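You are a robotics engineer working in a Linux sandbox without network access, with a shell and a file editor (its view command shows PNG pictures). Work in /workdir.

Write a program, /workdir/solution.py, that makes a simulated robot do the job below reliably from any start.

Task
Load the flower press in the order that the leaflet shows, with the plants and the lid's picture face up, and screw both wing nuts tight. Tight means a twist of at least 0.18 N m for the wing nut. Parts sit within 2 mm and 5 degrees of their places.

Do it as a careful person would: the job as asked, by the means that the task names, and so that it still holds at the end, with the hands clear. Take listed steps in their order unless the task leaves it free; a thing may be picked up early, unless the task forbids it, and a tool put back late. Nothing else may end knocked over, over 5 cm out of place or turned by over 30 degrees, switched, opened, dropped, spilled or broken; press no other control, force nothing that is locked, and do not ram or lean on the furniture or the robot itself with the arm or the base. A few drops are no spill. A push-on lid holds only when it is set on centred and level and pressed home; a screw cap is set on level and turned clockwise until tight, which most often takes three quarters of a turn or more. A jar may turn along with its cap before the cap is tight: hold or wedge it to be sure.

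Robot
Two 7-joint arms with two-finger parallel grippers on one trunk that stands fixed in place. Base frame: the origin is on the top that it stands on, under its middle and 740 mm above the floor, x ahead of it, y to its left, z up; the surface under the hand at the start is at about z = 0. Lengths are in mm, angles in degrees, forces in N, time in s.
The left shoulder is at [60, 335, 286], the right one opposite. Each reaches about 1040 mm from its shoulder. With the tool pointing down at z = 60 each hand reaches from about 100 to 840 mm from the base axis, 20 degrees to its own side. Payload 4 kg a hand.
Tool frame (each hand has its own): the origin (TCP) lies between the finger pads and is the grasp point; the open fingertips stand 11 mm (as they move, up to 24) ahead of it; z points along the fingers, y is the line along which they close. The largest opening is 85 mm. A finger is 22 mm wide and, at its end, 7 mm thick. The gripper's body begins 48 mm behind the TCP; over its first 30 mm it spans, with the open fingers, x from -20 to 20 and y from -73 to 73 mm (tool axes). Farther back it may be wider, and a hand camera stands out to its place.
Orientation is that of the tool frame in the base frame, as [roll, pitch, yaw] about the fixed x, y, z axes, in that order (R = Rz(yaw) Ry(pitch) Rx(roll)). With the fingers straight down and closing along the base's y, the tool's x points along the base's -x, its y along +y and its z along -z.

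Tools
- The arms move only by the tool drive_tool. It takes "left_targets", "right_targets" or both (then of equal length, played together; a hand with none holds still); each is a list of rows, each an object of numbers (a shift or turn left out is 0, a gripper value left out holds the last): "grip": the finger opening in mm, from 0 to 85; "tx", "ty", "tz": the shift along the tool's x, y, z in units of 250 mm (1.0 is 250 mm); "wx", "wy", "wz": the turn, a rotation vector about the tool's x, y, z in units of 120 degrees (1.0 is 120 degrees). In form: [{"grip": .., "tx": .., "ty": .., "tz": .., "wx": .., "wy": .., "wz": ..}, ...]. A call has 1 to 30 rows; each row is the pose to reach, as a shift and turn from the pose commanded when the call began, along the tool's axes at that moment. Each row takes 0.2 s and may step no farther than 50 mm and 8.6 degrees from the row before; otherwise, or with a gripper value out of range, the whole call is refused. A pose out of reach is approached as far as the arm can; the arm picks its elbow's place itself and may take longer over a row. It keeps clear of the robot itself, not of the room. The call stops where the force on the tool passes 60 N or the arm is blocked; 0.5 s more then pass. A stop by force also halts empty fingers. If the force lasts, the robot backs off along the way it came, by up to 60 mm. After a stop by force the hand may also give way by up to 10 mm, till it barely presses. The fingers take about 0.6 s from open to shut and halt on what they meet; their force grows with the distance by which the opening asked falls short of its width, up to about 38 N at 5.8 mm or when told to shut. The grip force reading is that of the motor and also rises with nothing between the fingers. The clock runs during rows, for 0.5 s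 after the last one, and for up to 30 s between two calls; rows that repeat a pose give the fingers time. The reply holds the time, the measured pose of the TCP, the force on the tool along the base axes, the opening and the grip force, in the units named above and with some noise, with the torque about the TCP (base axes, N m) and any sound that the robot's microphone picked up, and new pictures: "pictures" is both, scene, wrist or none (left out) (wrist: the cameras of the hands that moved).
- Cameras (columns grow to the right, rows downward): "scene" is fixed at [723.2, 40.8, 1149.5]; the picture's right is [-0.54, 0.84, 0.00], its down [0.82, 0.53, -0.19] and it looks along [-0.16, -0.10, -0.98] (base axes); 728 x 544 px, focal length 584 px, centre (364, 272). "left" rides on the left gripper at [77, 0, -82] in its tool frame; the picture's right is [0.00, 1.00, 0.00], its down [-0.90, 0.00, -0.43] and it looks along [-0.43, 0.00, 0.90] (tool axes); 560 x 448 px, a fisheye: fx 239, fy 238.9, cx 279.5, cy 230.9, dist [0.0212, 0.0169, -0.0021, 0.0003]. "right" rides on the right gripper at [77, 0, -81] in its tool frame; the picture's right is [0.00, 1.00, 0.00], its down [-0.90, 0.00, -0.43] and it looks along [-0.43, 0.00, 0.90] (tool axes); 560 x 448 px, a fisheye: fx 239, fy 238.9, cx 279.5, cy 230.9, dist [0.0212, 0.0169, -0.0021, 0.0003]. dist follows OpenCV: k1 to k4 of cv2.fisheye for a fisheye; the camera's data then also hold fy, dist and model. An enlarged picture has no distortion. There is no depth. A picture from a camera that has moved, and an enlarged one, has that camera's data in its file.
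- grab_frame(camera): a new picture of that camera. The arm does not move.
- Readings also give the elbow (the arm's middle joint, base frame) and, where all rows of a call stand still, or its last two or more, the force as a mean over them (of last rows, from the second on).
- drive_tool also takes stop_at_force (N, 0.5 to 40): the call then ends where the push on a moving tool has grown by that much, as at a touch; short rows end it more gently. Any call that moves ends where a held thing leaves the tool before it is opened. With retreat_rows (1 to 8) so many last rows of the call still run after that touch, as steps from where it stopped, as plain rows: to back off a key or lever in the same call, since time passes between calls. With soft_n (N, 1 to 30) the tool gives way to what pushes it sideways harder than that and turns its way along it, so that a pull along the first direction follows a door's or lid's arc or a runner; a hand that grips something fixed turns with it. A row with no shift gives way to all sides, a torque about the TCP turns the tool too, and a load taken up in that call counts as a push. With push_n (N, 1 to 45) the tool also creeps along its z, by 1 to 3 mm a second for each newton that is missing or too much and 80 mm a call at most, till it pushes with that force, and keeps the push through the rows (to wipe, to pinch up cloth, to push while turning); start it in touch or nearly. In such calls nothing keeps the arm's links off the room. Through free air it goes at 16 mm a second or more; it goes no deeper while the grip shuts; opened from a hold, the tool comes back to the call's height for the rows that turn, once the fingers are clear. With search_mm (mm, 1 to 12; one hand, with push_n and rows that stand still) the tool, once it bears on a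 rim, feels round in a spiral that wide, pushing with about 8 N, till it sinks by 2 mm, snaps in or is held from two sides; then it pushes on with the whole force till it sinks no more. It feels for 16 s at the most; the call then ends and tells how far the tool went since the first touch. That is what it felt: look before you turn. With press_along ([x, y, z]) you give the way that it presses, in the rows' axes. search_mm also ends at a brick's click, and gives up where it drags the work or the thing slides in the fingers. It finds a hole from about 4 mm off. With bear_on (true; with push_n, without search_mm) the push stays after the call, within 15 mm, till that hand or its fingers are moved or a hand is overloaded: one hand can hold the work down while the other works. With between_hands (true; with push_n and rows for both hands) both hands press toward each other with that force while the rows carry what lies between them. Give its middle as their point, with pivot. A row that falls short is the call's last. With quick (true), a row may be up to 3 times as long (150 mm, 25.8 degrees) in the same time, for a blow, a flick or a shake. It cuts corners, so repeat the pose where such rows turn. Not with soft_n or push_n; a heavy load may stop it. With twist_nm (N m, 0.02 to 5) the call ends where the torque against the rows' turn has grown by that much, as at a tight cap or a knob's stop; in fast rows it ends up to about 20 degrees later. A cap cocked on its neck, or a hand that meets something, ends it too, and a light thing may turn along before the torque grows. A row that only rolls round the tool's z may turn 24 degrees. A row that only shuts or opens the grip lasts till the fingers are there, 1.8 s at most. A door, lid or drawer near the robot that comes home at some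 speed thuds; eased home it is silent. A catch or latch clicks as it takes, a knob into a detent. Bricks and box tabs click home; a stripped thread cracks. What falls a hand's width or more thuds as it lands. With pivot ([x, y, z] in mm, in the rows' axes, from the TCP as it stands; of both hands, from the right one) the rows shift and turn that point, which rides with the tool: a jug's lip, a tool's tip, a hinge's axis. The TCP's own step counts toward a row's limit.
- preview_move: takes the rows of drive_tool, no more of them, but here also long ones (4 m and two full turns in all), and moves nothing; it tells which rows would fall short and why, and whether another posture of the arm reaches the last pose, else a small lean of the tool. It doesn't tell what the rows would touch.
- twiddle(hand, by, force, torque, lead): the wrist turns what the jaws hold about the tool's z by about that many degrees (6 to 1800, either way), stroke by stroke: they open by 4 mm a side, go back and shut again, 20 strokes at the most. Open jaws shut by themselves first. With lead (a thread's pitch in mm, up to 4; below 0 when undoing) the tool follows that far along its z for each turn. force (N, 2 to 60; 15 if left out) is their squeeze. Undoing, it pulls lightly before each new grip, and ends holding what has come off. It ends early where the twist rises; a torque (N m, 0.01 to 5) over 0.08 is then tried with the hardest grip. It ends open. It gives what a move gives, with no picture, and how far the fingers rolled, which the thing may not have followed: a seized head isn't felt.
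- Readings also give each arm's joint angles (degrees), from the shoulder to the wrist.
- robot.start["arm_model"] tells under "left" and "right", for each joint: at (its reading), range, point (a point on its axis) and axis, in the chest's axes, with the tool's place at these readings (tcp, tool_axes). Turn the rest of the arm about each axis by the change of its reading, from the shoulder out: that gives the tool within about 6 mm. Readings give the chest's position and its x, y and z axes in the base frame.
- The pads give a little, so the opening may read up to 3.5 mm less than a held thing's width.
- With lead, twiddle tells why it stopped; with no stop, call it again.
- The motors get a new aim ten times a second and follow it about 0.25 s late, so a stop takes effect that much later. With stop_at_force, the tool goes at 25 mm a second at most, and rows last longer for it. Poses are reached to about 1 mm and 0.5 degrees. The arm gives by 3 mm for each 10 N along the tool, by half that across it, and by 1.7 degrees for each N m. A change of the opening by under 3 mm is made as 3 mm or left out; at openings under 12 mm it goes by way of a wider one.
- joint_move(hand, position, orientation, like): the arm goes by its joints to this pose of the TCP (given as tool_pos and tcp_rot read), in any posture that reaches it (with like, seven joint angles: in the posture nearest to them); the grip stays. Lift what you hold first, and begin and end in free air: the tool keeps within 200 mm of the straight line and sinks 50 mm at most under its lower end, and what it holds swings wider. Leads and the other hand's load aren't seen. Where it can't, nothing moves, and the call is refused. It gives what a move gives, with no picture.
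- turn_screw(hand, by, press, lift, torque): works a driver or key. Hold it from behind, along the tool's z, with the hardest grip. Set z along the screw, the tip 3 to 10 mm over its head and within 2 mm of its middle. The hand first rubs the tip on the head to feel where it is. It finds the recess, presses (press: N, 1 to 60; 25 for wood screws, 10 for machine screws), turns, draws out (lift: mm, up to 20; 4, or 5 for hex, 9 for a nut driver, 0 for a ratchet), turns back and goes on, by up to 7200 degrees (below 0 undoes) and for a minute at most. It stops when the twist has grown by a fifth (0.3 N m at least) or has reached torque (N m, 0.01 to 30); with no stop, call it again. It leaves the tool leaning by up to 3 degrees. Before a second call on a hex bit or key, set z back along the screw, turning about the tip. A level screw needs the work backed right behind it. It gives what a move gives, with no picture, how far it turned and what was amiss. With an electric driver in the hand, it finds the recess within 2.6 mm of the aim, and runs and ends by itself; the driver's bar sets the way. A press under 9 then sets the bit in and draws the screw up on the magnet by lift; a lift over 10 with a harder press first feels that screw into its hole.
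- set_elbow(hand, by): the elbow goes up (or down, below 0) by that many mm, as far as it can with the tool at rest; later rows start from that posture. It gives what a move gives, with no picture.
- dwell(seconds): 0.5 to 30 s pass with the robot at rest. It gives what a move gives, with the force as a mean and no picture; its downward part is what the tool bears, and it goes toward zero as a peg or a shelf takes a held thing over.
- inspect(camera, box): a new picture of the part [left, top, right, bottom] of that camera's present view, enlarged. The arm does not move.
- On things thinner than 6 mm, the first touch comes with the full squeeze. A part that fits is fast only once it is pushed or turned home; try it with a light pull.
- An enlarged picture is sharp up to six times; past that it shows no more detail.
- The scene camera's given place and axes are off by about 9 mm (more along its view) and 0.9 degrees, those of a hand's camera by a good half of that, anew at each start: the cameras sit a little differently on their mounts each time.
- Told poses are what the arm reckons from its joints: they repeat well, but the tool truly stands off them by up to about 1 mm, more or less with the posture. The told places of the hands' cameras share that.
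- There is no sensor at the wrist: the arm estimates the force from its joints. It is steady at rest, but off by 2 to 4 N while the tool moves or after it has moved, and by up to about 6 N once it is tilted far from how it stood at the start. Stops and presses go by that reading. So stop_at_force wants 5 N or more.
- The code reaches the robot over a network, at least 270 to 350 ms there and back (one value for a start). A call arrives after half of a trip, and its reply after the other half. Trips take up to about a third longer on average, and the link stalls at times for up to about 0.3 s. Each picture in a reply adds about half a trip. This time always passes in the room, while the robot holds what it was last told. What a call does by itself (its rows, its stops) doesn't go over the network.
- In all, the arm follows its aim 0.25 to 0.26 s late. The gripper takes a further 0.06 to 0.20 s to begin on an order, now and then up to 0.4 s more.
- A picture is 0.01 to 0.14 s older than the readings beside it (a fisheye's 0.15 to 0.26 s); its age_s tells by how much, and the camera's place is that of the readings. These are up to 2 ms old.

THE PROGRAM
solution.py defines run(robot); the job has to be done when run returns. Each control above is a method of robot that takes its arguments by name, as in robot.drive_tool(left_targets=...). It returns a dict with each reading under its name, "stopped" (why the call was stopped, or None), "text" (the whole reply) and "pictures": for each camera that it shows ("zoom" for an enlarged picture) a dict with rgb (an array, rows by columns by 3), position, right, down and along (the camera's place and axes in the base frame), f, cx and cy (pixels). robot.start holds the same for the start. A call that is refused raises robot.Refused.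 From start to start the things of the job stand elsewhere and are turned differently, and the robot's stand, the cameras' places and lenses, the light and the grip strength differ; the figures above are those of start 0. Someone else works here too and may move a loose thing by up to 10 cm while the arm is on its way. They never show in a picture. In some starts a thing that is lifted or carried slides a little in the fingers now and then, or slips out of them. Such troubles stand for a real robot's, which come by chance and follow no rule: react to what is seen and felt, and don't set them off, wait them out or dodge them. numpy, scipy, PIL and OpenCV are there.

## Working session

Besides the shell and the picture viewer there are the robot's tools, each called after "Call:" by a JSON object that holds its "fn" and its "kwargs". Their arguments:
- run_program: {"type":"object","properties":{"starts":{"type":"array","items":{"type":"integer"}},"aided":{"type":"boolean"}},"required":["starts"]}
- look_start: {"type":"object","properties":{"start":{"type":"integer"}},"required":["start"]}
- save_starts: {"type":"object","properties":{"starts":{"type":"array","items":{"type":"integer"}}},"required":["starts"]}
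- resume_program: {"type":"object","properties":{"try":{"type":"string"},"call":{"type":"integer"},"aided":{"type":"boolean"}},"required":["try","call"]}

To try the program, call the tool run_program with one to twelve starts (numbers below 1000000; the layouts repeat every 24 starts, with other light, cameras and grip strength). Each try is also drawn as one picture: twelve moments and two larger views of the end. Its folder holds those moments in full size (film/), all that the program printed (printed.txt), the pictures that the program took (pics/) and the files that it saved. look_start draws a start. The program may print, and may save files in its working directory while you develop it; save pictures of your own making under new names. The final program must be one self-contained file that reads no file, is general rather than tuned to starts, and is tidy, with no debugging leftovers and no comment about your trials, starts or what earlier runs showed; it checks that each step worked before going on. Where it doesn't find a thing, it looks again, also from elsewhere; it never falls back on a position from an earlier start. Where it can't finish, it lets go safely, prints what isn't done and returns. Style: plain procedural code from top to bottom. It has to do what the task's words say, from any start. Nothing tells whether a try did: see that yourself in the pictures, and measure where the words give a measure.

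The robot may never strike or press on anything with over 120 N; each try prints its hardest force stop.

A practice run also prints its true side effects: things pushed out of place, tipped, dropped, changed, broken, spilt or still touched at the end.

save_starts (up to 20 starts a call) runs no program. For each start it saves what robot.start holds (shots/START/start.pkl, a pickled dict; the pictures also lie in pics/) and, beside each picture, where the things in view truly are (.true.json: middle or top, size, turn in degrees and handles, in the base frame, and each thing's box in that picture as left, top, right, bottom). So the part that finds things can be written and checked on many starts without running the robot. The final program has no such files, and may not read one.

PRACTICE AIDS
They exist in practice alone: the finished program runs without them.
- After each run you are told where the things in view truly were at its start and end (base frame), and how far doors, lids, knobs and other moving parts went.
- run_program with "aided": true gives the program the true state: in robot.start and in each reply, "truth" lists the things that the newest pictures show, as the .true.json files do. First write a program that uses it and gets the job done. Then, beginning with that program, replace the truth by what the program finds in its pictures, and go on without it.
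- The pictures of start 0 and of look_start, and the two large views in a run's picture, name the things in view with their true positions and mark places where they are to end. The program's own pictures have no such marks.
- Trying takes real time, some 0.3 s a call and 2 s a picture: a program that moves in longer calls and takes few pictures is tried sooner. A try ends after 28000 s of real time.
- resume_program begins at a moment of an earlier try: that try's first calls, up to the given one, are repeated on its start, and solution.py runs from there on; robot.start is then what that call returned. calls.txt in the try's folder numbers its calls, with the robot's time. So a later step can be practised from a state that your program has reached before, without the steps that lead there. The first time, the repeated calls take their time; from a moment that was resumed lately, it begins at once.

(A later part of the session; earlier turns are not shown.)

```bash
cd /workdir && cat parts/10_head* parts/20_geom* parts/30_motion*
```

```text
"""Load a flower press in the leaflet's order and screw both wing nuts tight.

Lengths are in mm and angles in degrees. A pose is a pair (position, rotation matrix).
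"""
from itertools import product

import cv2
import numpy as np
from scipy import ndimage
from scipy.optimize import least_squares
from scipy.spatial.transform import Rotation

# The parts of the kit.
ORDER = ["card", "daisy", "blotter", "card", "fern", "blotter", "card", "lid"]
PLATE = (196.0, 54.0)
THICK = {"card": 4.0, "daisy": 3.0, "fern": 3.0, "blotter": 3.0, "lid": 12.0, "base": 10.0}
BASE = (204.0, 62.0)
BASE_TOP, LID_TOP = 14.0, 50.0
BOLT_X, BOLT_TOP = 82.0, 60.0
BOARD_TOP, BLOCK_TOP = 9.0, 18.0
WASHER_R, WASHER_H = 10.0, 3.0
HUB_R, HUB_H = 6.4, 8.9
MIDDLE = {"washer": 1.5, "nut": 9.0}
WING = [(6.4, 1.8), (8.8, 2.0), (16.1, 10.3), (16.9, 15.9), (13.9, 18.7), (9.7, 17.8), (5.6, 9.4)]
WING_Y, WING_SPAN, WINGS_CLEAR = 1.65, 33.8, 45.0
PITCH, NUT_SEAT = 1.0, 52.0

# Twists in N m: a turn ends at the first, and the nut counts as tight over the second (the task asks for 0.18).
STOP_TWIST, TIGHT = 0.42, 0.32

# The hands.
HANDS = ("left", "right")
SIDE = {"left": 1.0, "right": -1.0}
OTHER = {"left": "right", "right": "left"}
WRIST_BACK = 310.0
VIEW_SLIP = 0.25
FREE_X = 420.0
X, Y, Z = np.eye(3)

# What the program knows while it runs.
state = {}


# ---------------------------------------------------------------- geometry

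def turn(vector):
    return Rotation.from_rotvec(vector, degrees=True).as_matrix()


def turn_of(matrix):
    return Rotation.from_matrix(matrix).as_rotvec(degrees=True)


def unit(vector):
    return vector / (np.linalg.norm(vector, axis=-1, keepdims=True) + 1e-12)


def wrap(angle, period=360.0):
    return (angle + period / 2) % period - period / 2


def heading(vector):
    return float(np.degrees(np.arctan2(vector[1], vector[0])))


def lean(vector):
    """The angle between a direction and straight up."""
    return float(np.degrees(np.arccos(np.clip(unit(vector)[2], -1, 1))))


def at_height(point, z):
    return np.array([point[0], point[1], z], float)


def flat_gap(a, b):
    return float(np.hypot(a[0] - b[0], a[1] - b[1]))


def down(yaw):
    """The tool pointing down, with its camera on the side that yaw points to."""
    return turn(yaw * Z) @ turn(180 * X)


def place(pose, points):
    return np.asarray(points) @ pose[1].T + pose[0]


def local(pose, points):
    return (np.asarray(points) - pose[0]) @ pose[1]


def compose(a, b):
    return place(a, b[0]), a[1] @ b[1]


def invert(pose):
    return -pose[0] @ pose[1], pose[1].T


def nudge(pose, step):
    """The pose shifted along and turned about the base axes, by six numbers."""
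    return pose[0] + step[:3], turn(step[3:6]) @ pose[1]


# ---------------------------------------------------------------- moving

def note(reply):
    """Keep the readings of a reply."""
    for hand in HANDS:
        if hand + "_tool_pos" in reply:
            state["pose"][hand] = (np.array(reply[hand + "_tool_pos"], float), Rotation.from_euler(
                "xyz", reply[hand + "_tcp_rot"], degrees=True).as_matrix())
            state["width"][hand] = reply[hand + "_gripper_width"]
            state["squeeze"][hand] = reply[hand + "_finger_force"]
            state["moment"][hand] = np.array(reply[hand + "_moment"], float)
            state["joints"][hand] = np.array(reply[hand + "_joint angles"], float)
    return reply


def pose_gap(a, b):
    return float(np.linalg.norm(a[0] - b[0])), float(np.linalg.norm(turn_of(a[1].T @ b[1])))


def row_to(start, pose):
    shift, spin = local(start, pose[0]) / 250, turn_of(start[1].T @ pose[1]) / 120
    return dict(zip(("tx", "ty", "tz", "wx", "wy", "wz"), map(float, (*shift, *spin))))


def between(a, b, step):
    """Evenly spaced poses from a to b, none farther from the last than a row may go."""
    spin = turn_of(a[1].T @ b[1])
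    count = int(max(1, np.ceil(np.linalg.norm(b[0] - a[0]) / step), np.ceil(np.linalg.norm(spin) / 8.0)))
    return [(a[0] + (b[0] - a[0]) * k / count, a[1] @ turn(spin * k / count)) for k in range(1, count + 1)]


def move(hand, *poses, grip=None, step=40.0, **options):
    """Drive through the poses in straight lines. Tells whether the last one was reached."""
    path = [state["aim"][hand]]
    for pose in poses:
        if max(pose_gap(path[-1], pose)) > 0.01:
            path += between(path[-1], pose, step)
    path = path[1:] + path[-1:]
    while path:
        start, count = state["aim"][hand], 1
        while count < min(len(path), 30) and pose_gap(start, path[count])[1] < 100:
            count += 1
        part, path = path[:count], path[count:]
        rows = [row_to(start, pose) for pose in part]
        if grip is not None:
            rows = [dict(row, grip=float(grip)) for row in rows]
        reply = note(state["robot"].drive_tool(**{hand + "_targets": rows}, **options))
        shift, spin = pose_gap(state["pose"][hand], part[-1])
        if reply["stopped"] or shift > 9 or spin > 4:
            state["aim"][hand] = state["pose"][hand]
            return False
        state["aim"][hand] = part[-1]
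    return True


def settle(hand, pose, tolerance=0.5, tries=4):
    """Go to a pose and correct what the readings show to be left over."""
    reached = move(hand, pose)
    for _ in range(tries):
        now, aim = state["pose"][hand], state["aim"][hand]
        shift, spin = pose_gap(now, pose)
        if not reached or (shift < tolerance and spin < 0.6 * tolerance):
            break
        better = nudge(aim, 0.7 * np.r_[pose[0] - now[0], turn_of(pose[1] @ now[1].T)])
        reached = move(hand, better)
    return reached


def ease(hand):
    """Stop pressing on what the tool touches, so that the arm doesn't spring when the fingers open."""
    return move(hand, (at_height(state["aim"][hand][0], state["pose"][hand][0][2]), state["aim"][hand][1]))


def set_grip(hand, opening):
    note(state["robot"].drive_tool(**{hand + "_targets": [{"grip": float(opening)}] * 2}))
    return state["width"][hand]


def tip_reach(opening):
    """How far the fingertips stand ahead of the TCP at an opening."""
    return np.sqrt(57.15 ** 2 - (opening / 2 - 5.5) ** 2) - 32.6


def raised(pose, by):
    return pose[0] + by * Z, pose[1]


def facing(hand, yaw):
    """The tool pointing down; the arms mirror each other, so yaw counts from ahead toward the other arm."""
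    return down(-SIDE[hand] * yaw)


def yaw_of(hand, axes):
    """The tool's turn about the vertical, counted so that the wrist never has to wind past its stop."""
    swing = np.cross(axes[:, 2], -Z)
    upright = turn(unit(swing) * lean(-axes[:, 2])) @ axes
    return wrap(-SIDE[hand] * heading(upright[:, 0]) - 2) + 2


def wrist_span(hand, pose):
    """How far the wrist would be from the shoulder."""
    return float(np.linalg.norm(place(pose, -WRIST_BACK * Z) - [60, 335 * SIDE[hand], 286]))


def travel(hand, pose, height=100.0, **options):
    """Go to a pose by way of a safe height, keeping wide of the leaflet and the shoulder."""
    start = state["aim"][hand]
    first = (at_height(start[0], max(start[0][2], height)), start[1])
    last = (at_height(pose[0], max(pose[0][2], height)), pose[1])
    way = [first]
    if flat_gap(first[0], last[0]) > 150 and first[0][0] < FREE_X:
        way.append((np.array([FREE_X, *first[0][1:]]), first[1]))
    entry = (np.array([FREE_X, *last[0][1:]]), last[1])
    ending = [entry, last] if flat_gap(first[0], last[0]) > 150 and last[0][0] < FREE_X else [last]
    wound = state["joints"][hand][6]
    yaws = wound + wrap(yaw_of(hand, first[1]) - wound), yaw_of(hand, last[1])
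    count = int(abs(yaws[1] - yaws[0]) / 120) + 2
    for position, yaw in list(zip(np.linspace(way[-1][0], ending[0][0], count), np.linspace(*yaws, count)))[1:-1]:
        way.append((position, facing(hand, yaw)))
    return move(hand, *way, *ending, pose, **options)


def park(hand):
    pose = (np.array([440, 450 * SIDE[hand], 230.0]), facing(hand, 110))
    if pose_gap(state["aim"][hand], pose)[0] > 5:
        travel(hand, pose, 130)
```

```bash
cd /workdir && cat parts/40_cam* parts/45_look* parts/50_plates*
```

```text
# ---------------------------------------------------------------- pictures

def make_view(picture, hand):
    axes = np.column_stack([picture["right"], picture["down"], picture["along"]])
    return {"hand": hand, "rgb": np.asarray(picture["rgb"], np.float32),
            "told": (np.array(picture["position"], float), Rotation.from_matrix(axes).as_matrix()),
            "f": np.array([picture["f"], picture.get("fy", picture["f"])]),
            "c": np.array([picture["cx"], picture["cy"]]), "dist": picture.get("dist")}


def camera_pose(view, mount=None):
    """Where the camera was, with the error of its mount taken out."""
    mount = state["mount"][view["hand"]] if mount is None else mount
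    return compose(view["told"], (mount[:3], turn(mount[3:])))


def project(view, points, mount=None):
    q = local(camera_pose(view, mount), points)
    if view["dist"] is None:
        return q[..., :2] / np.maximum(q[..., 2:], 1e-3) * view["f"] + view["c"]
    radius = np.hypot(q[..., 0], q[..., 1]) + 1e-9
    angle = np.arctan2(radius, q[..., 2])
    bent = angle * np.polyval([*view["dist"][::-1], 1.0], angle ** 2)
    return q[..., :2] * (bent / radius)[..., None] * view["f"] + view["c"]


def sample(image, pixels):
    pixels = np.clip(pixels, -10, 4000).astype(np.float32)
    return cv2.remap(image, pixels[..., 0], pixels[..., 1], cv2.INTER_LINEAR)


def in_picture(view, pixels, margin=2.0):
    height, width = view["rgb"].shape[:2]
    inside = ((pixels[..., 0] > margin) & (pixels[..., 0] < width - 1 - margin)
              & (pixels[..., 1] > margin) & (pixels[..., 1] < height - 1 - margin))
    if view["dist"] is not None:
        inside &= np.linalg.norm(pixels - view["c"], axis=-1) < 0.485 * width - margin
    return inside


def plane_view(view, pose, size, scale):
    """The picture laid on the x-y plane of a pose; rows run along x and columns along y."""
    x = (np.arange(int(size[0] * scale) + 1)) / scale - size[0] / 2
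    y = (np.arange(int(size[1] * scale) + 1)) / scale - size[1] / 2
    grid = np.stack(np.broadcast_arrays(x[:, None], y[None, :], 0.0), axis=-1)
    points = place(pose, grid)
    pixels = project(view, points)
    return sample(view["rgb"], pixels), in_picture(view, pixels), points


def is_mat(rgb):
    """The green of the cutting mat."""
    red, green, blue = rgb[..., 0], rgb[..., 1], rgb[..., 2]
    return (green > 1.1 * red + 4) & (green * green > 1.38 * red * blue)


def look(hand):
    view = make_view(state["robot"].grab_frame(camera=hand)["pictures"][hand], hand)
    return dict(view, width=state["width"].get(hand))


def lens_now(hand):
    """A view without a picture of where the hand's camera is now."""
    return dict(state["lens"][hand], told=compose(state["pose"][hand], state["seat"][hand]))


def zoom(hand, point, radius):
    """An enlarged picture of the given radius round a point."""
    lens = lens_now(hand)
    half = max(radius * lens["f"][0] / np.linalg.norm(point - camera_pose(lens)[0]), 20)
    size = np.array(lens["rgb"].shape[1::-1])
    half = min(half, size[1] / 2 - 1)
    middle = np.clip(project(lens, point), half, size - half)
    box = [int(round(value)) for value in (*(middle - half), *(middle + half))]
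    view = make_view(state["robot"].inspect(camera=hand, box=box)["pictures"]["zoom"], hand)
    return dict(view, width=state["width"][hand])


def tool_pose(view):
    return compose(view["told"], invert(state["seat"][view["hand"]]))


def behind_gripper(view, points):
    """Which points the hand's own fingers and body hide from its camera."""
    hidden = np.zeros(points.shape[:-1], bool)
    if view.get("width") is None:
        return hidden
    tool = tool_pose(view)
    eye, points = local(tool, camera_pose(view)[0]), local(tool, points)
    half, tip = view["width"] / 2, tip_reach(view["width"])
    for plane in (20, 13, 6, 0, -6, -13, -20):
        share = (plane - eye[0]) / np.minimum(points[..., 0] - eye[0], -1e-6)
        y = np.abs(eye[1] + share * (points[..., 1] - eye[1]))
        z = eye[2] + share * (points[..., 2] - eye[2])
        inner = 8 + (half - 8) * (z + 50) / (tip + 14)
        solid = (z < tip - 34) & (y < half + 36) & ((y > inner) | (z < -50))
        if abs(plane) < 15:
            solid |= (z < tip + 2) & (y > half - 1.5) & (y < half + 15)
        hidden |= solid & (share < 1)
    return hidden


def find_edges(view, points, tangents, reach, darker=0.5):
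    """The strongest edge across each point of an anticlockwise outline; one with a dark inside counts by darker."""
    pixels = project(view, points)
    along = unit(project(view, points + 0.1 * tangents) - pixels)
    across = np.column_stack([-along[:, 1], along[:, 0]])
    scale = view["f"][0] / np.linalg.norm(points - camera_pose(view)[0], axis=1)
    span = np.maximum(reach * scale, 2.0)
    offsets = np.linspace(-1, 1, 41) * span[:, None]
    line = pixels[:, None] + offsets[..., None] * across[:, None]
    change = sum(sample(view["rgb"], line + (shift * along - 0.9 * across)[:, None])
                 - sample(view["rgb"], line + (shift * along + 0.9 * across)[:, None]) for shift in (-1.5, 0, 1.5)) / 3
    strength = np.linalg.norm(change, axis=2) * np.where(change.sum(axis=2) > 0, 1.0, darker)
    rows, best = np.arange(len(points)), np.argmax(strength[:, 1:-1], axis=1) + 1
    before, peak, after = strength[rows, best - 1], strength[rows, best], strength[rows, best + 1]
    offset = offsets[rows, best] + span / 40 * np.clip((before - after) / np.minimum(before - 2 * peak + after, -1e-6), -1, 1)
    visible = in_picture(view, pixels, span + 3) & ~behind_gripper(view, points)
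    good = visible & (peak > 8) & (peak >= before) & (peak >= after)
    return pixels + offset[:, None] * across, across, scale, visible, good


def plate_outline(kind, eye):
    """Points and tangents of a plate's silhouette as seen from eye; the origin is the middle of its top."""
    size = BASE if kind == "base" else PLATE
    points, tangents = [], []
    for outward, half, length, gap in ((X, size[0], size[1], 1.5), (Y, size[1], size[0], 3.0)):
        for normal in (outward, -outward):
            tangent = np.cross(Z, normal)
            runs = np.arange(9 - length / 2, length / 2 - 8.9, gap)
            depth = THICK[kind] if eye @ normal > half / 2 else 0.0
            points.append(normal * half / 2 + runs[:, None] * tangent - depth * Z)
            tangents.append(np.tile(tangent, (len(runs), 1)))
    return np.vstack(points), np.vstack(tangents)


def outline_edges(view, pose, kind, reach):
    points, tangents = plate_outline(kind, local(pose, camera_pose(view)[0]))
    pixels, across, scale, visible, good = find_edges(view, place(pose, points), tangents @ pose[1].T, reach)
    sides = np.argmax(tangents @ np.array([X, Y, -X, -Y]).T, axis=1)
    return {"view": view, "points": points[good], "pixels": pixels[good], "across": across[good],
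            "scale": scale[good], "sides": sides[good], "visible": np.bincount(sides[visible], minlength=4)}


def misfit(edges, pose, swell, mount=None):
    """Pixel distances of found edges from the model; bright things look larger by swell."""
    model = project(edges["view"], place(pose, edges["points"]), mount)
    return ((model - edges["pixels"]) * edges["across"]).sum(axis=1) + swell


def fit_plate(views, pose, kind, reaches=(6, 3, 1.5, 0.8), tilt=5.0, height=10.0):
    """Fit a plate's outline to pictures. Gives its pose and the share of the outline that was found."""
    spread = np.array([30, 30, height, tilt, tilt, 20, 0.15])
    step = np.zeros(7)
    for reach in reaches:
        found = [outline_edges(view, nudge(pose, step), kind, reach) for view in views]
        if sum(len(edges["points"]) for edges in found) < 25:
            return pose, 0.0

        def residuals(x):
            errors = np.concatenate([misfit(edges, nudge(pose, x), x[6]) for edges in found])
            return np.r_[np.arcsinh(errors / 0.5), x / spread]

        step = least_squares(residuals, step, loss="soft_l1", x_scale=np.minimum(spread, 1), max_nfev=25).x
    pose = nudge(pose, step)
    close = sum(np.bincount(edges["sides"], np.abs(misfit(edges, pose, step[6])) < np.maximum(0.8, 0.3 * edges["scale"]), 4)
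                for edges in found)
    visible = sum(edges["visible"] for edges in found)
    worst = np.min(close / np.maximum(visible, 1), where=visible > 8, initial=1.0)
    return pose, 0.65 * close.sum() / max(visible.sum(), 1) + 0.35 * worst


def edge_maps(view, blur):
    """For eight directions, how clearly each pixel lies on an edge across that direction (0 to 1)."""
    image = cv2.GaussianBlur(view["rgb"], (0, 0), blur)
    dx, dy = (cv2.Sobel(image, cv2.CV_32F, *order) * (blur / 3.2) for order in ((1, 0), (0, 1)))
    xx, xy, yy = (dx * dx).sum(axis=2), (dx * dy).sum(axis=2), (dy * dy).sum(axis=2)
    size = np.sqrt(xx + yy)
    direction = 0.5 * np.arctan2(2 * xy, xx - yy)
    clear = size / (size + 14)
    return np.array([clear * np.cos(direction - k * np.pi / 8) ** 8 for k in range(8)], np.float32)


def shift_scores(view, maps, points, tangents, reach):
    """How well a model's edges fit the picture for each shift of up to reach pixels."""
    pixels = project(view, points)
    along = project(view, points + 0.1 * tangents) - pixels
    bins = np.round(np.arctan2(along[:, 0], -along[:, 1]) * 8 / np.pi).astype(int) % 8
    usable = in_picture(view, pixels, reach + 1)
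    total = np.zeros((2 * reach + 1, 2 * reach + 1), np.float32)
    for k, (column, row) in zip(bins[usable], np.round(pixels[usable]).astype(int)):
        total += maps[k, row - reach:row + reach + 1, column - reach:column + reach + 1]
    return total / len(points)


def on_plane(view, pixel, z):
    """The point at height z that a pixel of an enlarged picture shows."""
    eye, axes = camera_pose(view)
    ray = axes @ np.append((pixel - view["c"]) / view["f"], 1.0)
    return eye + ray * (z - eye[2]) / ray[2]


def ring(centre, radius, count):
    angles = np.arange(count) * 2 * np.pi / count
    outward = np.column_stack([np.cos(angles), np.sin(angles), np.zeros(count)])
    return centre + radius * outward, np.cross(Z, outward)


def best_shift(view, points, tangents, centre, reach):
    """Slide a level model over an enlarged picture. Gives where its centre fits best, and how well."""
    scale = view["f"][0] / np.linalg.norm(centre - camera_pose(view)[0])
    span = int(reach * scale)
    scores = shift_scores(view, edge_maps(view, max(0.12 * scale, 1.0)), points, tangents, span)
    scores = cv2.GaussianBlur(scores, (0, 0), 0.06 * scale)
    row, column = np.unravel_index(np.argmax(scores), scores.shape)
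    return on_plane(view, project(view, centre) + [column - span, row - span], centre[2]), float(scores.max())


# ---------------------------------------------------------------- finding the plates

def outline_scores(image, seen, size):
    """For each pixel of a 2 mm grid: how well a bright upright rectangle of that size fits there."""
    length, width = int(round(size[0] / 4)), int(round(size[1] / 4))
    sides = []
    for axis, half, span in ((0, length, 2 * width - 5), (1, width, 2 * length - 7)):
        step = np.roll(image, -1, axis) - np.roll(image, 1, axis)
        known = np.roll(seen, -2, axis) & np.roll(seen, 2, axis)
        window = (span, 1) if axis == 0 else (1, span)
        slack = np.ones((3, 1) if axis == 0 else (1, 3), np.uint8)
        for sign in (1, -1):
            edge = np.where(known, np.clip(-sign * step / 0.2, 0, 1), 0.3).astype(np.float32)
            edge = cv2.dilate(cv2.blur(edge, window), slack)
            sides.append(np.roll(edge, -sign * half, axis))
    sides = np.array(sides)
    return 0.6 * sides.mean(axis=0) + 0.4 * sides.min(axis=0)


def rectangles(view, centre, reach, z, size):
    """Poses at which rectangles of that size seem to lie near a place, the best first."""
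    side = 2 * reach + size[0] + 20
    rgb, seen, points = plane_view(view, (at_height(centre, z), np.eye(3)), (side, side), 0.5)
    mat = cv2.blur(is_mat(rgb).astype(np.float32), (2, 2))
    bright = np.log(np.maximum(rgb[..., 0], rgb[..., 2]) + 20) - 0.4 * mat
    stack = np.dstack([bright, seen, mat]).astype(np.float32)
    middle = (len(stack) - 1) / 2
    found = []
    for yaw in np.arange(0, 180, 2.0):
        warp = cv2.getRotationMatrix2D((middle, middle), -yaw, 1)
        turned = cv2.warpAffine(stack, warp, stack.shape[:2])
        score = outline_scores(turned[..., 0], turned[..., 1] > 0.9, size)
        inner = cv2.blur(turned[..., 1:], (int(size[1] / 2) - 4, int(size[0] / 2) - 4))
        score = cv2.blur(score, (3, 3)) * (inner[..., 0] > 0.8) * (inner[..., 1] < 0.55)
        for row, column in zip(*np.nonzero((score > 0.5) & (score == cv2.dilate(score, np.ones((9, 9)))))):
            offset = turn(yaw * Z) @ [2 * (row - middle), 2 * (column - middle), 0]
            if np.hypot(*offset[:2]) < reach:
                found.append((score[row, column], at_height(centre, z) + offset, yaw))
    poses = []
    for score, position, yaw in sorted(found, key=lambda item: -item[0]):
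        if all(flat_gap(position, other[0]) > 35 for other in poses):
            poses.append((position, turn(yaw * Z), score))
    return poses


def kind_in(view, pose):
    """Which plate an enlarged picture of its middle shows, told by its print against its own ground; or None."""
    rgb, seen, points = plane_view(view, pose, (70, 42), 2.0)
    seen &= ~behind_gripper(view, points)
    if seen.mean() < 0.3:
        return None
    colours = rgb[seen] + 5
    red, green, blue = colours.T
    if np.mean(green * green < 0.85 * red * blue) > 0.25:
        return "daisy"
    ground = np.median(colours[blue >= np.percentile(blue, 60)], axis=0)
    red, green, blue = (colours / ground).T
    if np.mean((green > 1.12 * red) & (green > 1.12 * blue)) > 0.08:
        return "fern"
    if np.mean((red > 1.05 * green) & (green < 0.8)) > 0.15:
        return "lid" if ground[2] < ground[0] else None
    if np.percentile(green, 10) < 0.6 or np.mean(is_mat(colours)) > 0.5:
        return None
    return "blotter" if ground[2] > 0.84 * ground[0] else "card"


def has_hole(view, pose):
    """Whether a hole shows where a plate has the one that is nearer to the camera."""
    end = np.sign(local(pose, camera_pose(view)[0])[0])
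    rgb, seen, points = plane_view(view, (place(pose, end * BOLT_X * X), pose[1]), (16, 24), 1.0)
    red = cv2.blur(rgb[..., 0], (3, 3))
    hidden = not seen.all() or behind_gripper(view, points).any()
    return hidden or red[3:-3, 7:-7].min() < 0.85 * np.median(red)


def part_of_press(kind, pose):
    """Whether something that looks like a loose plate is the top of the stack."""
    if flat_gap(pose[0], state["press"][0]) > 15:
        return False
    return kind == state["stack"][-1] if state["stack"] else lean(pose[1][:, 2]) < 5 and pose[0][2] < 30


def overlap(a, b):
    x, y, _ = local(a, b[0])
    return abs(x) < 120 and abs(y) < 15 and abs(a[1][:, 0] @ b[1][:, 0]) > 0.95


def plates_in(views, centre, reach, heights=(20, 5)):
    """The poses of the plates that the pictures show near a place, the nearest first."""
    guesses = [guess for z in heights for view in views for guess in rectangles(view, centre, reach, z, PLATE)]
    found = []
    for position, axes, _ in guesses:
        if all(flat_gap(position, pose[0]) > 6 for support, pose in found if support > 0.9):
            pose, support = fit_plate(views, (position, axes), "card", (8, 5, 3, 1.5))
            holed = flat_gap(pose[0], state["press"][0]) < 100 or any(has_hole(view, pose) for view in views)
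            if support > 0.7 and holed and lean(pose[1][:, 2]) < 28 and -8 < pose[0][2] < 75:
                found.append((support, pose))
    poses = []
    for _, pose in sorted(found, key=lambda item: -item[0]):
        if not any(overlap(other, pose) for other in poses):
            poses.append(pose)
    return sorted(poses, key=lambda pose: flat_gap(pose[0], centre))


def remember(kind, pose):
    state["plates"] = [plate for plate in state["plates"] if flat_gap(plate["pose"][0], pose[0]) > 25]
    if kind is not None and not part_of_press(kind, pose):
        state["plates"].append({"kind": kind, "pose": pose})


def survey_plates(hand, x, y, heights=(20, 5)):
    """Look down from two places at a height and list the loose plates that both pictures agree on."""
    park(OTHER[hand])
    views = []
    for aside in (35, -35):
        travel(hand, (np.array([max(x, 370), y + aside, 215.0]), facing(hand, 175)), 130, grip=85)
        views.append(look(hand))
    keep("survey", views)
    for pose in plates_in(views, np.array([x, y, 0.0]), 260, heights):
        if all(flat_gap(plate["pose"][0], pose[0]) > 15 for plate in state["plates"]):
            close = zoom(hand, pose[0], 40)
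            kind = kind_in(close, pose)
            keep("kind", close, pose, kind)
            say("plate", kind, pose[0], heading(pose[1][:, 0]), lean(pose[1][:, 2]))
            remember(kind, pose)
```

```bash
cd /workdir && cat parts/60_calib* parts/65_press* parts/70_stack*
```

```text
# ---------------------------------------------------------------- calibrating

def solve_mount(views, poses):
    """The error of the camera's mount that makes several pictures of the bare base agree."""
    found = [outline_edges(view, pose, "base", 1.0) for view, pose in zip(views, poses)]
    middle = at_height(np.mean([pose[0] for pose in poses], axis=0), BASE_TOP)

    def base_at(x):
        return middle + [x[6], x[7], 0], turn((heading(poses[0][1][:, 0]) + x[8]) * Z)

    def residuals(x):
        return np.concatenate([misfit(edges, base_at(x), x[9], x[:6]) for edges in found] + [x[9:] / 0.5])

    result = least_squares(residuals, np.zeros(10), loss="soft_l1", f_scale=0.3)
    worst = max(np.median(np.abs(misfit(edges, base_at(result.x), result.x[9], result.x[:6]))) for edges in found)
    return result.x[:6], base_at(result.x), worst


def base_in(view, centre, reach):
    """The bare base in one picture, or None."""
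    best, least = None, np.inf
    guesses = [guess for z in (0, -7, 7) for guess in rectangles(view, centre, reach, centre[2] + z, BASE)]
    for position, axes, _ in guesses:
        pose, support = fit_plate([view], (position, axes), "base", (10, 6, 3, 1.5), tilt=1.0)
        rim, _, _ = plane_view(view, pose, (BASE[0] + 16, BASE[1] + 30), 0.5)
        alone = np.mean(is_mat(rim[:, [0, -1]]))
        doubt = 1 - support + 1 - alone + abs(pose[0][2] - centre[2]) / 60
        if support > 0.7 and alone > 0.5 and doubt < least:
            best, least = pose, doubt
    return best if best is None or best[1][1, 0] > 0 else (best[0], best[1] @ turn(180 * Z))


def find_base(hand):
    for x, y in ((500, 0), (500, 120), (500, -120), (600, 0)):
        travel(hand, (np.array([x, y, 200.0]), down(180)), 130, grip=85)
        base = base_in(look(hand), np.array([x - 20, y, BASE_TOP]), 200)
        if base is not None:
            return base
    return None


def refine_height(hand):
    """Take the last error out of the camera's height: a bolt tip has to stay put when it is seen from all sides."""
    axes, guess = facing(hand, 90), bolt_tip(-SIDE[hand] * np.sign(state["press"][1][1, 0]))
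    slopes, tips = [], []
    for offset in (70 * X, 70 * axes[:, 0], -70 * X, -25 * axes[:, 0]):
        travel(hand, camera_over(hand, guess + offset, axes, 92), 92)
        tip = find_bolt(hand, guess)
        if tip is not None:
            ray = tip - camera_pose(lens_now(hand))[0]
            slopes.append(ray[:2] / ray[2])
            tips.append(tip[:2])
    if len(tips) < 3:
        return False
    slopes, tips = slopes - np.mean(slopes, axis=0), tips - np.mean(tips, axis=0)
    rise = np.sum(slopes * tips) / np.sum(slopes * slopes)
    say("rise", rise, (tips - rise * slopes).round(2).tolist())
    state["mount"][hand][:3] += rise * -Z @ state["seat"][hand][1]
    return np.abs(tips - rise * slopes).max() < 1.0


def calibrate(hand):
    """Measure how the hand's camera sits on its mount, from several views of the bare base."""
    park(OTHER[hand])
    for _ in range(3):
        base = state.get("press") or find_base(hand)
        if base is None:
            return False
        views, poses = [], []
        for yaw, x, y, z in ((180, 30, 0, 180), (180, 30, 0, 90), (90, 0, -40, 90), (0, -30, 0, 90),
                             (90, 90, -40, 130), (90, -70, -40, 130)):
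            travel(hand, (at_height(base[0], z) + [x, -SIDE[hand] * y, 0], facing(hand, yaw)), 90, grip=85)
            view = look(hand)
            keep("calib", view)
            pose = base_in(view, base[0], 60)
            if pose is not None:
                views.append(view)
                poses.append(pose)
        state.pop("press", None)
        if len(views) >= 5:
            mount, base, worst = solve_mount(views, poses)
            say("cal", hand, len(views), mount, base[0], heading(base[1][:, 0]), worst)
            if worst < 1.2:
                state["mount"][hand], state["press"] = mount, base
                if refine_height(hand):
                    return True
    return False


# ---------------------------------------------------------------- finding the press

def bolt_tip(end):
    return at_height(place(state["press"], end * BOLT_X * X), BOLT_TOP)


def bolt_edges(tip, eye):
    """The edges that the end of a bolt shows: its flat top, its chamfer and the sides of its shank."""
    flat, flat_tangents = ring(tip, 2.0, 24)
    rim, rim_tangents = ring(tip - 1.5 * Z, 3.0, 32)
    away = unit(at_height(tip - eye, 0))
    outer = (rim - tip) @ away > -0.5
    shank = np.array([tip + side * 3 * np.cross(Z, away) - depth * Z for side in (1, -1) for depth in np.arange(2.5, 7)])
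    return (np.vstack([flat, rim[outer], shank]),
            np.vstack([flat_tangents, rim_tangents[outer], np.tile(Z, (len(shank), 1))]))


def find_bolt(hand, guess, reach=6):
    view = zoom(hand, guess, reach + 8)
    tip, score = best_shift(view, *bolt_edges(guess, camera_pose(view)[0]), guess, reach)
    keep("bolt", view, guess, tip)
    say("bolt", tip - guess, score)
    return tip if score > 0.44 else None


def camera_over(hand, point, axes, z):
    """The tool pose at height z that puts its camera straight over a point."""
    return at_height(point - axes @ camera_seat(hand), z), axes


def camera_seat(hand):
    return place(state["seat"][hand], state["mount"][hand][:3])


def stack_height():
    return BASE_TOP + sum(THICK[kind] for kind in state["stack"])


def press_in(view, centre, reach):
    """The press in one picture, by the outline of what lies on top of it, or None."""
    top = state["stack"][-1] if state["stack"] else "base"
    best, least = None, 0.9
    for position, axes, _ in rectangles(view, centre, reach, stack_height(), BASE if len(state["stack"]) < 4 else PLATE):
        pose, support = fit_plate([view], (position, axes), top, (5, 3, 1.5), tilt=0.5, height=1.0)
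        rim, _, _ = plane_view(view, pose, (BASE[0] + 16, BASE[1] + 70), 0.5)
        doubt = 1 - support + 1 - np.mean(is_mat(rim[:, [0, -1]]))
        doubt += any(flat_gap(plate["pose"][0], pose[0]) < 10 for plate in state["plates"])
        say("  press?", pose[0], support, doubt)
        if doubt < least:
            best, least = pose, doubt
    if best is None:
        return None
    yaw = heading(state["press"][1][:, 0])
    return at_height(best[0], BASE_TOP), turn((yaw + wrap(heading(best[1][:, 0]) - yaw, 180)) * Z)


def search_press(hand, axes, attempt):
    """Look for the press from higher up, past whatever the hand holds."""
    press = state["press"]
    side = (1, -1)[attempt % 2] * np.sign(press[1][0, 1])
    target = place(press, [40 * np.sign(axes[:, 0] @ press[1][:, 0]), 130 * side, 0])
    target[0] = max(target[0], 370)
    travel(hand, camera_over(hand, target, axes, 190 + 20 * attempt), 110)
    view = look(hand)
    keep("search", view)
    state["press"] = press_in(view, press[0], 160) or press


def measure_press(hand, axes, z, aside):
    """Find both bolt tips past a held plate, with the tool turned so and the camera that far to their side."""
    for attempt in range(4):
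        press = state["press"]
        toward = np.sign(axes[:, 0] @ press[1][:, 0])
        beside = aside * press[1][:, 1] * np.sign(press[1][0, 1]) * (1, -1)[attempt // 2]
        tips = {}
        for end in (-toward, toward):
            travel(hand, camera_over(hand, bolt_tip(end) + beside, axes, z), z, step=30)
            if not gripping(hand):
                return False
            tips[end] = find_bolt(hand, bolt_tip(end))
            if tips[end] is None:
                break
        else:
            say("spacing", np.linalg.norm(tips[1] - tips[-1]))
            if abs(np.linalg.norm(tips[1] - tips[-1]) - 2 * BOLT_X) < 1.6:
                state["press"] = (at_height((tips[1] + tips[-1]) / 2, BASE_TOP), turn(heading(tips[1] - tips[-1]) * Z))
                return True
        search_press(hand, axes, attempt)
    return False


# ---------------------------------------------------------------- stacking the plates

def hand_for(position):
    return "left" if position[1] > state["press"][0][1] else "right"


def fingertip_corners(opening):
    """The corners of both fingertips in the tool's frame."""
    return np.array([[x, side * (opening / 2 + y), tip_reach(opening)]
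                     for side in (1, -1) for x in (-11, 11) for y in (0, 7)])


def side_gaps(plate, along):
    """The free room beside each long edge of a plate, where a finger would go down at that place."""
    gaps = np.array([40.0, 40.0])
    others = [other["pose"] for other in state["plates"]]
    others.append((at_height(state["press"][0], stack_height()), state["press"][1]))
    grid = np.array([[x, y, 0] for x in np.linspace(-98, 98, 99) for y in np.linspace(-27, 27, 10)])
    for other in [other for other in others if flat_gap(other[0], plate[0]) > 30]:
        x, y, z = local(plate, place(other, grid)).T
        near = (np.abs(x - along) < 15) & (z > -9)
        for k, side in enumerate((1, -1)):
            gaps[k] = min(gaps[k], np.min(side * y[near & (side * y > 0)] - PLATE[1] / 2, initial=40))
    return gaps


def on_block(plate, kind):
    level = abs(plate[0][2] - THICK[kind] - BLOCK_TOP) < 2.5 and lean(plate[1][:, 2]) < 4
    return level and flat_gap(plate[0], state["press"][0]) > 100


def bite(tool, plate):
    """How far the shallower of the two fingers reaches below a plate's face."""
    return -local(plate, place(tool, fingertip_corners(PLATE[1])[::2]))[:, 2].reshape(2, 2).min(axis=1).max()


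def best_option(options):
    """The cheapest of options that begin with a cost and a grasp; one that is like a grasp that missed costs more."""
    def cost(option):
        position, axes = option[1]
        unlike = [np.sum((position - other[0]) ** 2) / 150 + 10 * np.sum(np.cross(axes[:, 1], other[1][:, 1]) ** 2)
                  for other in state["missed"]]
        return option[0] + 3 * np.exp(-np.array(unlike)).sum()

    return min(options, key=cost)[1:] if options else None


def plate_grasp(hand, plate, kind):
    """The best way to take a plate across its width, with the room that it leaves the fingers; or None."""
    depth = THICK[kind] + (3.0 if on_block(plate, kind) else -1.5 if kind == "lid" else -1.0)
    slope = 90 - lean(plate[1][:, 1])
    options = []
    for along in (-8, 0, -16, 10, -24, 20, -32, 30):
        for way in (1, -1):
            room = side_gaps(plate, way * along).min()
            for pitch, roll in product((0, 6, 12, 18, 24), (slope / 2, 0) if abs(slope) > 6 else (0,)):
                axes = plate[1] @ turn(-roll * X) @ down(90 - 90 * way) @ turn(-pitch * Y)
                grasp = (place(plate, [way * along, -tip_reach(PLATE[1]) * axes[:, 2] @ plate[1][:, 1], 0]), axes)
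                grasp = (grasp[0] + (bite(grasp, plate) - depth) * plate[1][:, 2], axes)
                yaw = yaw_of(hand, axes)
                if wrist_span(hand, grasp) > 256 and -115 < yaw < 170:
                    cost = abs(along + 8) / 12 + pitch / 6 + abs(yaw - 60) / 120 + 3 * max(0, 14 - room)
                    options.append((cost - 0.3 * (roll != 0), grasp, room))
    return best_option(options)


def backed_off(pose, by):
    return pose[0] - by * pose[1][:, 2], pose[1]


def close_look(hand, plate):
    """Hover over a plate and measure it afresh. Gives its pose, or None if it isn't there."""
    kind, pose = plate["kind"], plate["pose"]
    for _ in range(3):
        plan = plate_grasp(hand, pose, kind)
        remember(None, pose)
        if plan is None:
            return None
        travel(hand, raised(plan[0], 60), 110, grip=66)
        view = look(hand)
        keep("hover", view, pose)
        found = None
        for seen in plates_in([view], pose[0], 130, sorted({round(pose[0][2] / 7) * 7, 21, 7})):
            if found is None:
                close = zoom(hand, seen[0], 40)
                what = kind_in(close, seen)
                keep("kind", close, seen, what)
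                found = seen if what == kind and not part_of_press(what, seen) else None
            for other in state["plates"]:
                if flat_gap(other["pose"][0], seen[0]) < 12:
                    other["pose"] = seen
        if found is None:
            return None
        found, support = fit_plate([view], found, kind, (2, 1))
        say("close", kind, found[0], heading(found[1][:, 0]), lean(found[1][:, 2]), support)
        steady = flat_gap(found[0], pose[0]) < 10 and abs(found[1][:, 0] @ pose[1][:, 0]) > 0.99
        pose = found
        remember(kind, pose)
        if steady:
            return pose
    return None


def make_room(hand, pose, grasp):
    """Slide a plate away from a neighbour that leaves no room for a finger, with the shut fingertips."""
    gaps = side_gaps(pose, 0)
    away = pose[1][:, 1] * np.sign(gaps[0] - gaps[1])
    distance = np.clip(13.5 - gaps.min(), 3, min(8, abs(gaps[0] - gaps[1]) / 2 + 1))
    touch = (pose[0] - distance / 2 * away + tip_reach(0) * Z, facing(hand, yaw_of(hand, grasp[1])))
    move(hand, raised(touch, 30), raised(touch, 4), grip=0, step=10)
    move(hand, raised(touch, -4), step=1, stop_at_force=5)
    start = raised(state["aim"][hand], -1.5)
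    move(hand, start, (start[0] + distance * away, start[1]), step=1.5)
    move(hand, raised(state["aim"][hand], 50), step=10)


def holds(hand, width, margin=2.0):
    return abs(state["width"][hand] - width) < margin


def gripping(hand):
    return state["squeeze"][hand] > 5 and state["width"][hand] > 2


def let_go(hand, opening, rise=45.0):
    set_grip(hand, opening)
    move(hand, raised(state["aim"][hand], 8), raised(state["aim"][hand], rise), step=20)


def reach_down(hand, grasp, touch):
    """Line up over a grasp and advance to it along the fingers; with touch, on to the ground."""
    settle(hand, backed_off(grasp, 16), 0.65, 3)
    move(hand, backed_off(state["aim"][hand], -16 - 5 * touch), step=4, stop_at_force=6)


def pick_plate(hand, pose, kind, attempt):
    """Take a plate. Gives its pose in the tool's frame, or None."""
    plan = plate_grasp(hand, pose, kind)
    if plan is None:
        return None
    grasp, room = plan
    say("grasp", grasp[0], yaw_of(hand, grasp[1]), lean(-grasp[1][:, 2]), room)
    if room < 10.5 and attempt < 4:
        make_room(hand, pose, grasp)
        return None
    opening = PLATE[1] + np.clip(room - 7, 4, 11)
    move(hand, backed_off(grasp, 22), grip=opening, step=20)
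    reach_down(hand, grasp, kind != "lid" and not on_block(pose, kind))
    view = look(hand)
    seen, support = fit_plate([view], pose, kind, (3, 1.5, 0.8))
    keep("between", view, seen)
    say("between", bite(state["pose"][hand], seen), seen[0] - pose[0], support)
    if support > 0.55 and bite(state["pose"][hand], seen) > 0:
        held = compose(invert(state["pose"][hand]), seen)
        set_grip(hand, 0 if kind == "lid" else PLATE[1] - 4)
        if holds(hand, PLATE[1] + 0.3):
            remember(None, pose)
            state["taken from"] = state["aim"][hand]
            move(hand, raised(state["aim"][hand], 12), step=6)
            return held[0] * [1, 0, 1], held[1] if held[1][0, 0] > 0 else held[1] @ turn(180 * Z)
    say("MISSED", state["width"][hand])
    state["missed"].append(grasp)
    let_go(hand, opening, 60)
    return None


def put_back(hand):
    """Set what the hand holds, if anything, down where it came from."""
    if gripping(hand):
        opening = state["width"][hand] + 9
        if travel(hand, raised(state["taken from"], 15), 100):
            move(hand, state["taken from"], step=3, stop_at_force=6)
        let_go(hand, opening, 60)


def measure_held(hand, held, kind, closely):
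    """Where a plate sits in the fingers now, in the tool's frame, or None if it can't be made out."""
    view = look(hand)
    tool = tool_pose(view)
    best, support = fit_plate([view], compose(tool, held), kind, (5, 3, 1.5, 0.8))
    if support < 0.7:
        for pitch in (0, -5, 5, -10, 10, -17, 17):
            for shift in (0, -10, 10):
                guess = compose(tool, compose((held[0] + shift * X, turn(pitch * Y)), (np.zeros(3), held[1])))
                pose, share = fit_plate([view], guess, kind, (8, 4, 2, 0.8))
                if share > support and abs(local(tool, pose[0])[1]) < 4:
                    best, support = pose, share
    views = [view]
    if closely and support > 0.5:
        views = [zoom(hand, place(best, x * X), 38) for x in (75, -80)]
        best, support = fit_plate(views, best, kind, (1.5, 0.8, 0.5))
    held = compose(invert(tool), best)
    keep("held", [view] + views[:2 * closely], best)
    say("held", kind, held[0], turn_of(held[1] @ turn(180 * X)), support)
    return held if support > 0.5 else None


def over_press(held, top, way):
    """The tool pose that puts a held plate over the bolts, with its face at that height."""
    press = state["press"]
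    axes = press[1] if way @ press[1][:, 0] > 0 else press[1] @ turn(180 * Z)
    return compose((at_height(press[0], top), axes), invert(held))


def thread_plate(hand, held, kind):
    """Lower a held plate over both bolts and let it go on the stack."""
    way = facing(hand, 90)[:, 0] * np.sign(held[1][0, 0])
    for _ in range(5):
        carry = over_press(held, BOLT_TOP + THICK[kind] + 14, way)
        if not gripping(hand) or not measure_press(hand, carry[1], carry[0][2], 48):
            return False
        held = measure_held(hand, held, kind, True)
        if held is None:
            return False
        ready = over_press(held, BOLT_TOP + THICK[kind] + 3, way)
        move(hand, raised(ready, 9), step=20)
        settle(hand, ready, 0.5)
        entered = move(hand, raised(state["aim"][hand], -11), step=2.5, stop_at_force=6)
        if not gripping(hand):
            return False
        now = measure_held(hand, held, kind, False)
        say("entered", entered)
        if entered and now is not None:
            ends = place(compose(state["pose"][hand], now), [BOLT_X * X, -BOLT_X * X])
            say("ends", ends[:, 2] - THICK[kind])
            if ends[:, 2].max() - THICK[kind] < BOLT_TOP - 4.5:
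                lowest = min(place(state["pose"][hand], fingertip_corners(PLATE[1]))[:, 2].min() - 0.8,
                             ends[:, 2].mean() - THICK[kind])
                move(hand, raised(state["aim"][hand], stack_height() + 0.3 - lowest), step=5, stop_at_force=6)
                let_go(hand, 64, 105 - state["aim"][hand][0][2])
                return True
        held = now or held
        move(hand, raised(state["aim"][hand], 30), step=8)
    return False


def plate_seated(hand, kind):
    """Whether that plate shows on top of the stack, with both bolts standing clear."""
    top = (at_height(state["press"][0], stack_height() + THICK[kind]), state["press"][1])
    close = zoom(hand, top[0], 40)
    keep("seated", [close], top)
    say("seated", kind, kind_in(close, top))
    return kind_in(close, top) == kind and all(find_bolt(hand, bolt_tip(end)) is not None for end in (-1, 1))


def lies_in_place(pose, kind):
    press = state["press"]
    return (flat_gap(pose[0], press[0]) < 3.5 and abs(pose[1][:, 0] @ press[1][:, 0]) > 0.999
            and abs(pose[0][2] - stack_height() - THICK[kind]) < 2.5 and lean(pose[1][:, 2]) < 3)


def loose_plate(kind, hand, near):
    """The loose plate of that kind that is nearest to a place; looks round if none is known."""
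    stations = [(side, x, y * SIDE[side]) for x, y in ((470, 290), (330, 330), (600, 290), (520, 60))
                for side in (hand, OTHER[hand])]
    for station in [None] + stations:
        if station is not None:
            survey_plates(*station)
        plates = [plate for plate in state["plates"] if plate["kind"] == kind]
        if plates:
            return min(plates, key=lambda plate: flat_gap(plate["pose"][0], near))
    return None


def add_plate(kind):
    """Put the next plate on the stack, trying again after a miss or a slip."""
    near = state["press"][0] + 250 * SIDE[state["busy"]] * Y
    for attempt in range(12):
        plate = loose_plate(kind, state["busy"], near)
        if plate is None:
            return False
        near = plate["pose"][0]
        hand = state["busy"] = hand_for(plate["pose"][0])
        park(OTHER[hand])
        pose = close_look(hand, plate)
        if pose is None:
            continue
        if lies_in_place(pose, kind) and plate_seated(hand, kind):
            remember(None, pose)
            return True
        held = pick_plate(hand, pose, kind, attempt)
        if held is None:
            continue
        if thread_plate(hand, held, kind) and plate_seated(hand, kind):
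            return True
        say("FAILED to thread", kind)
        put_back(hand)
        state["plates"], near = [], state["pose"][hand][0]
        survey_plates(hand, *near[:2], (5, 20, 35, 50, 64))
    return False
```

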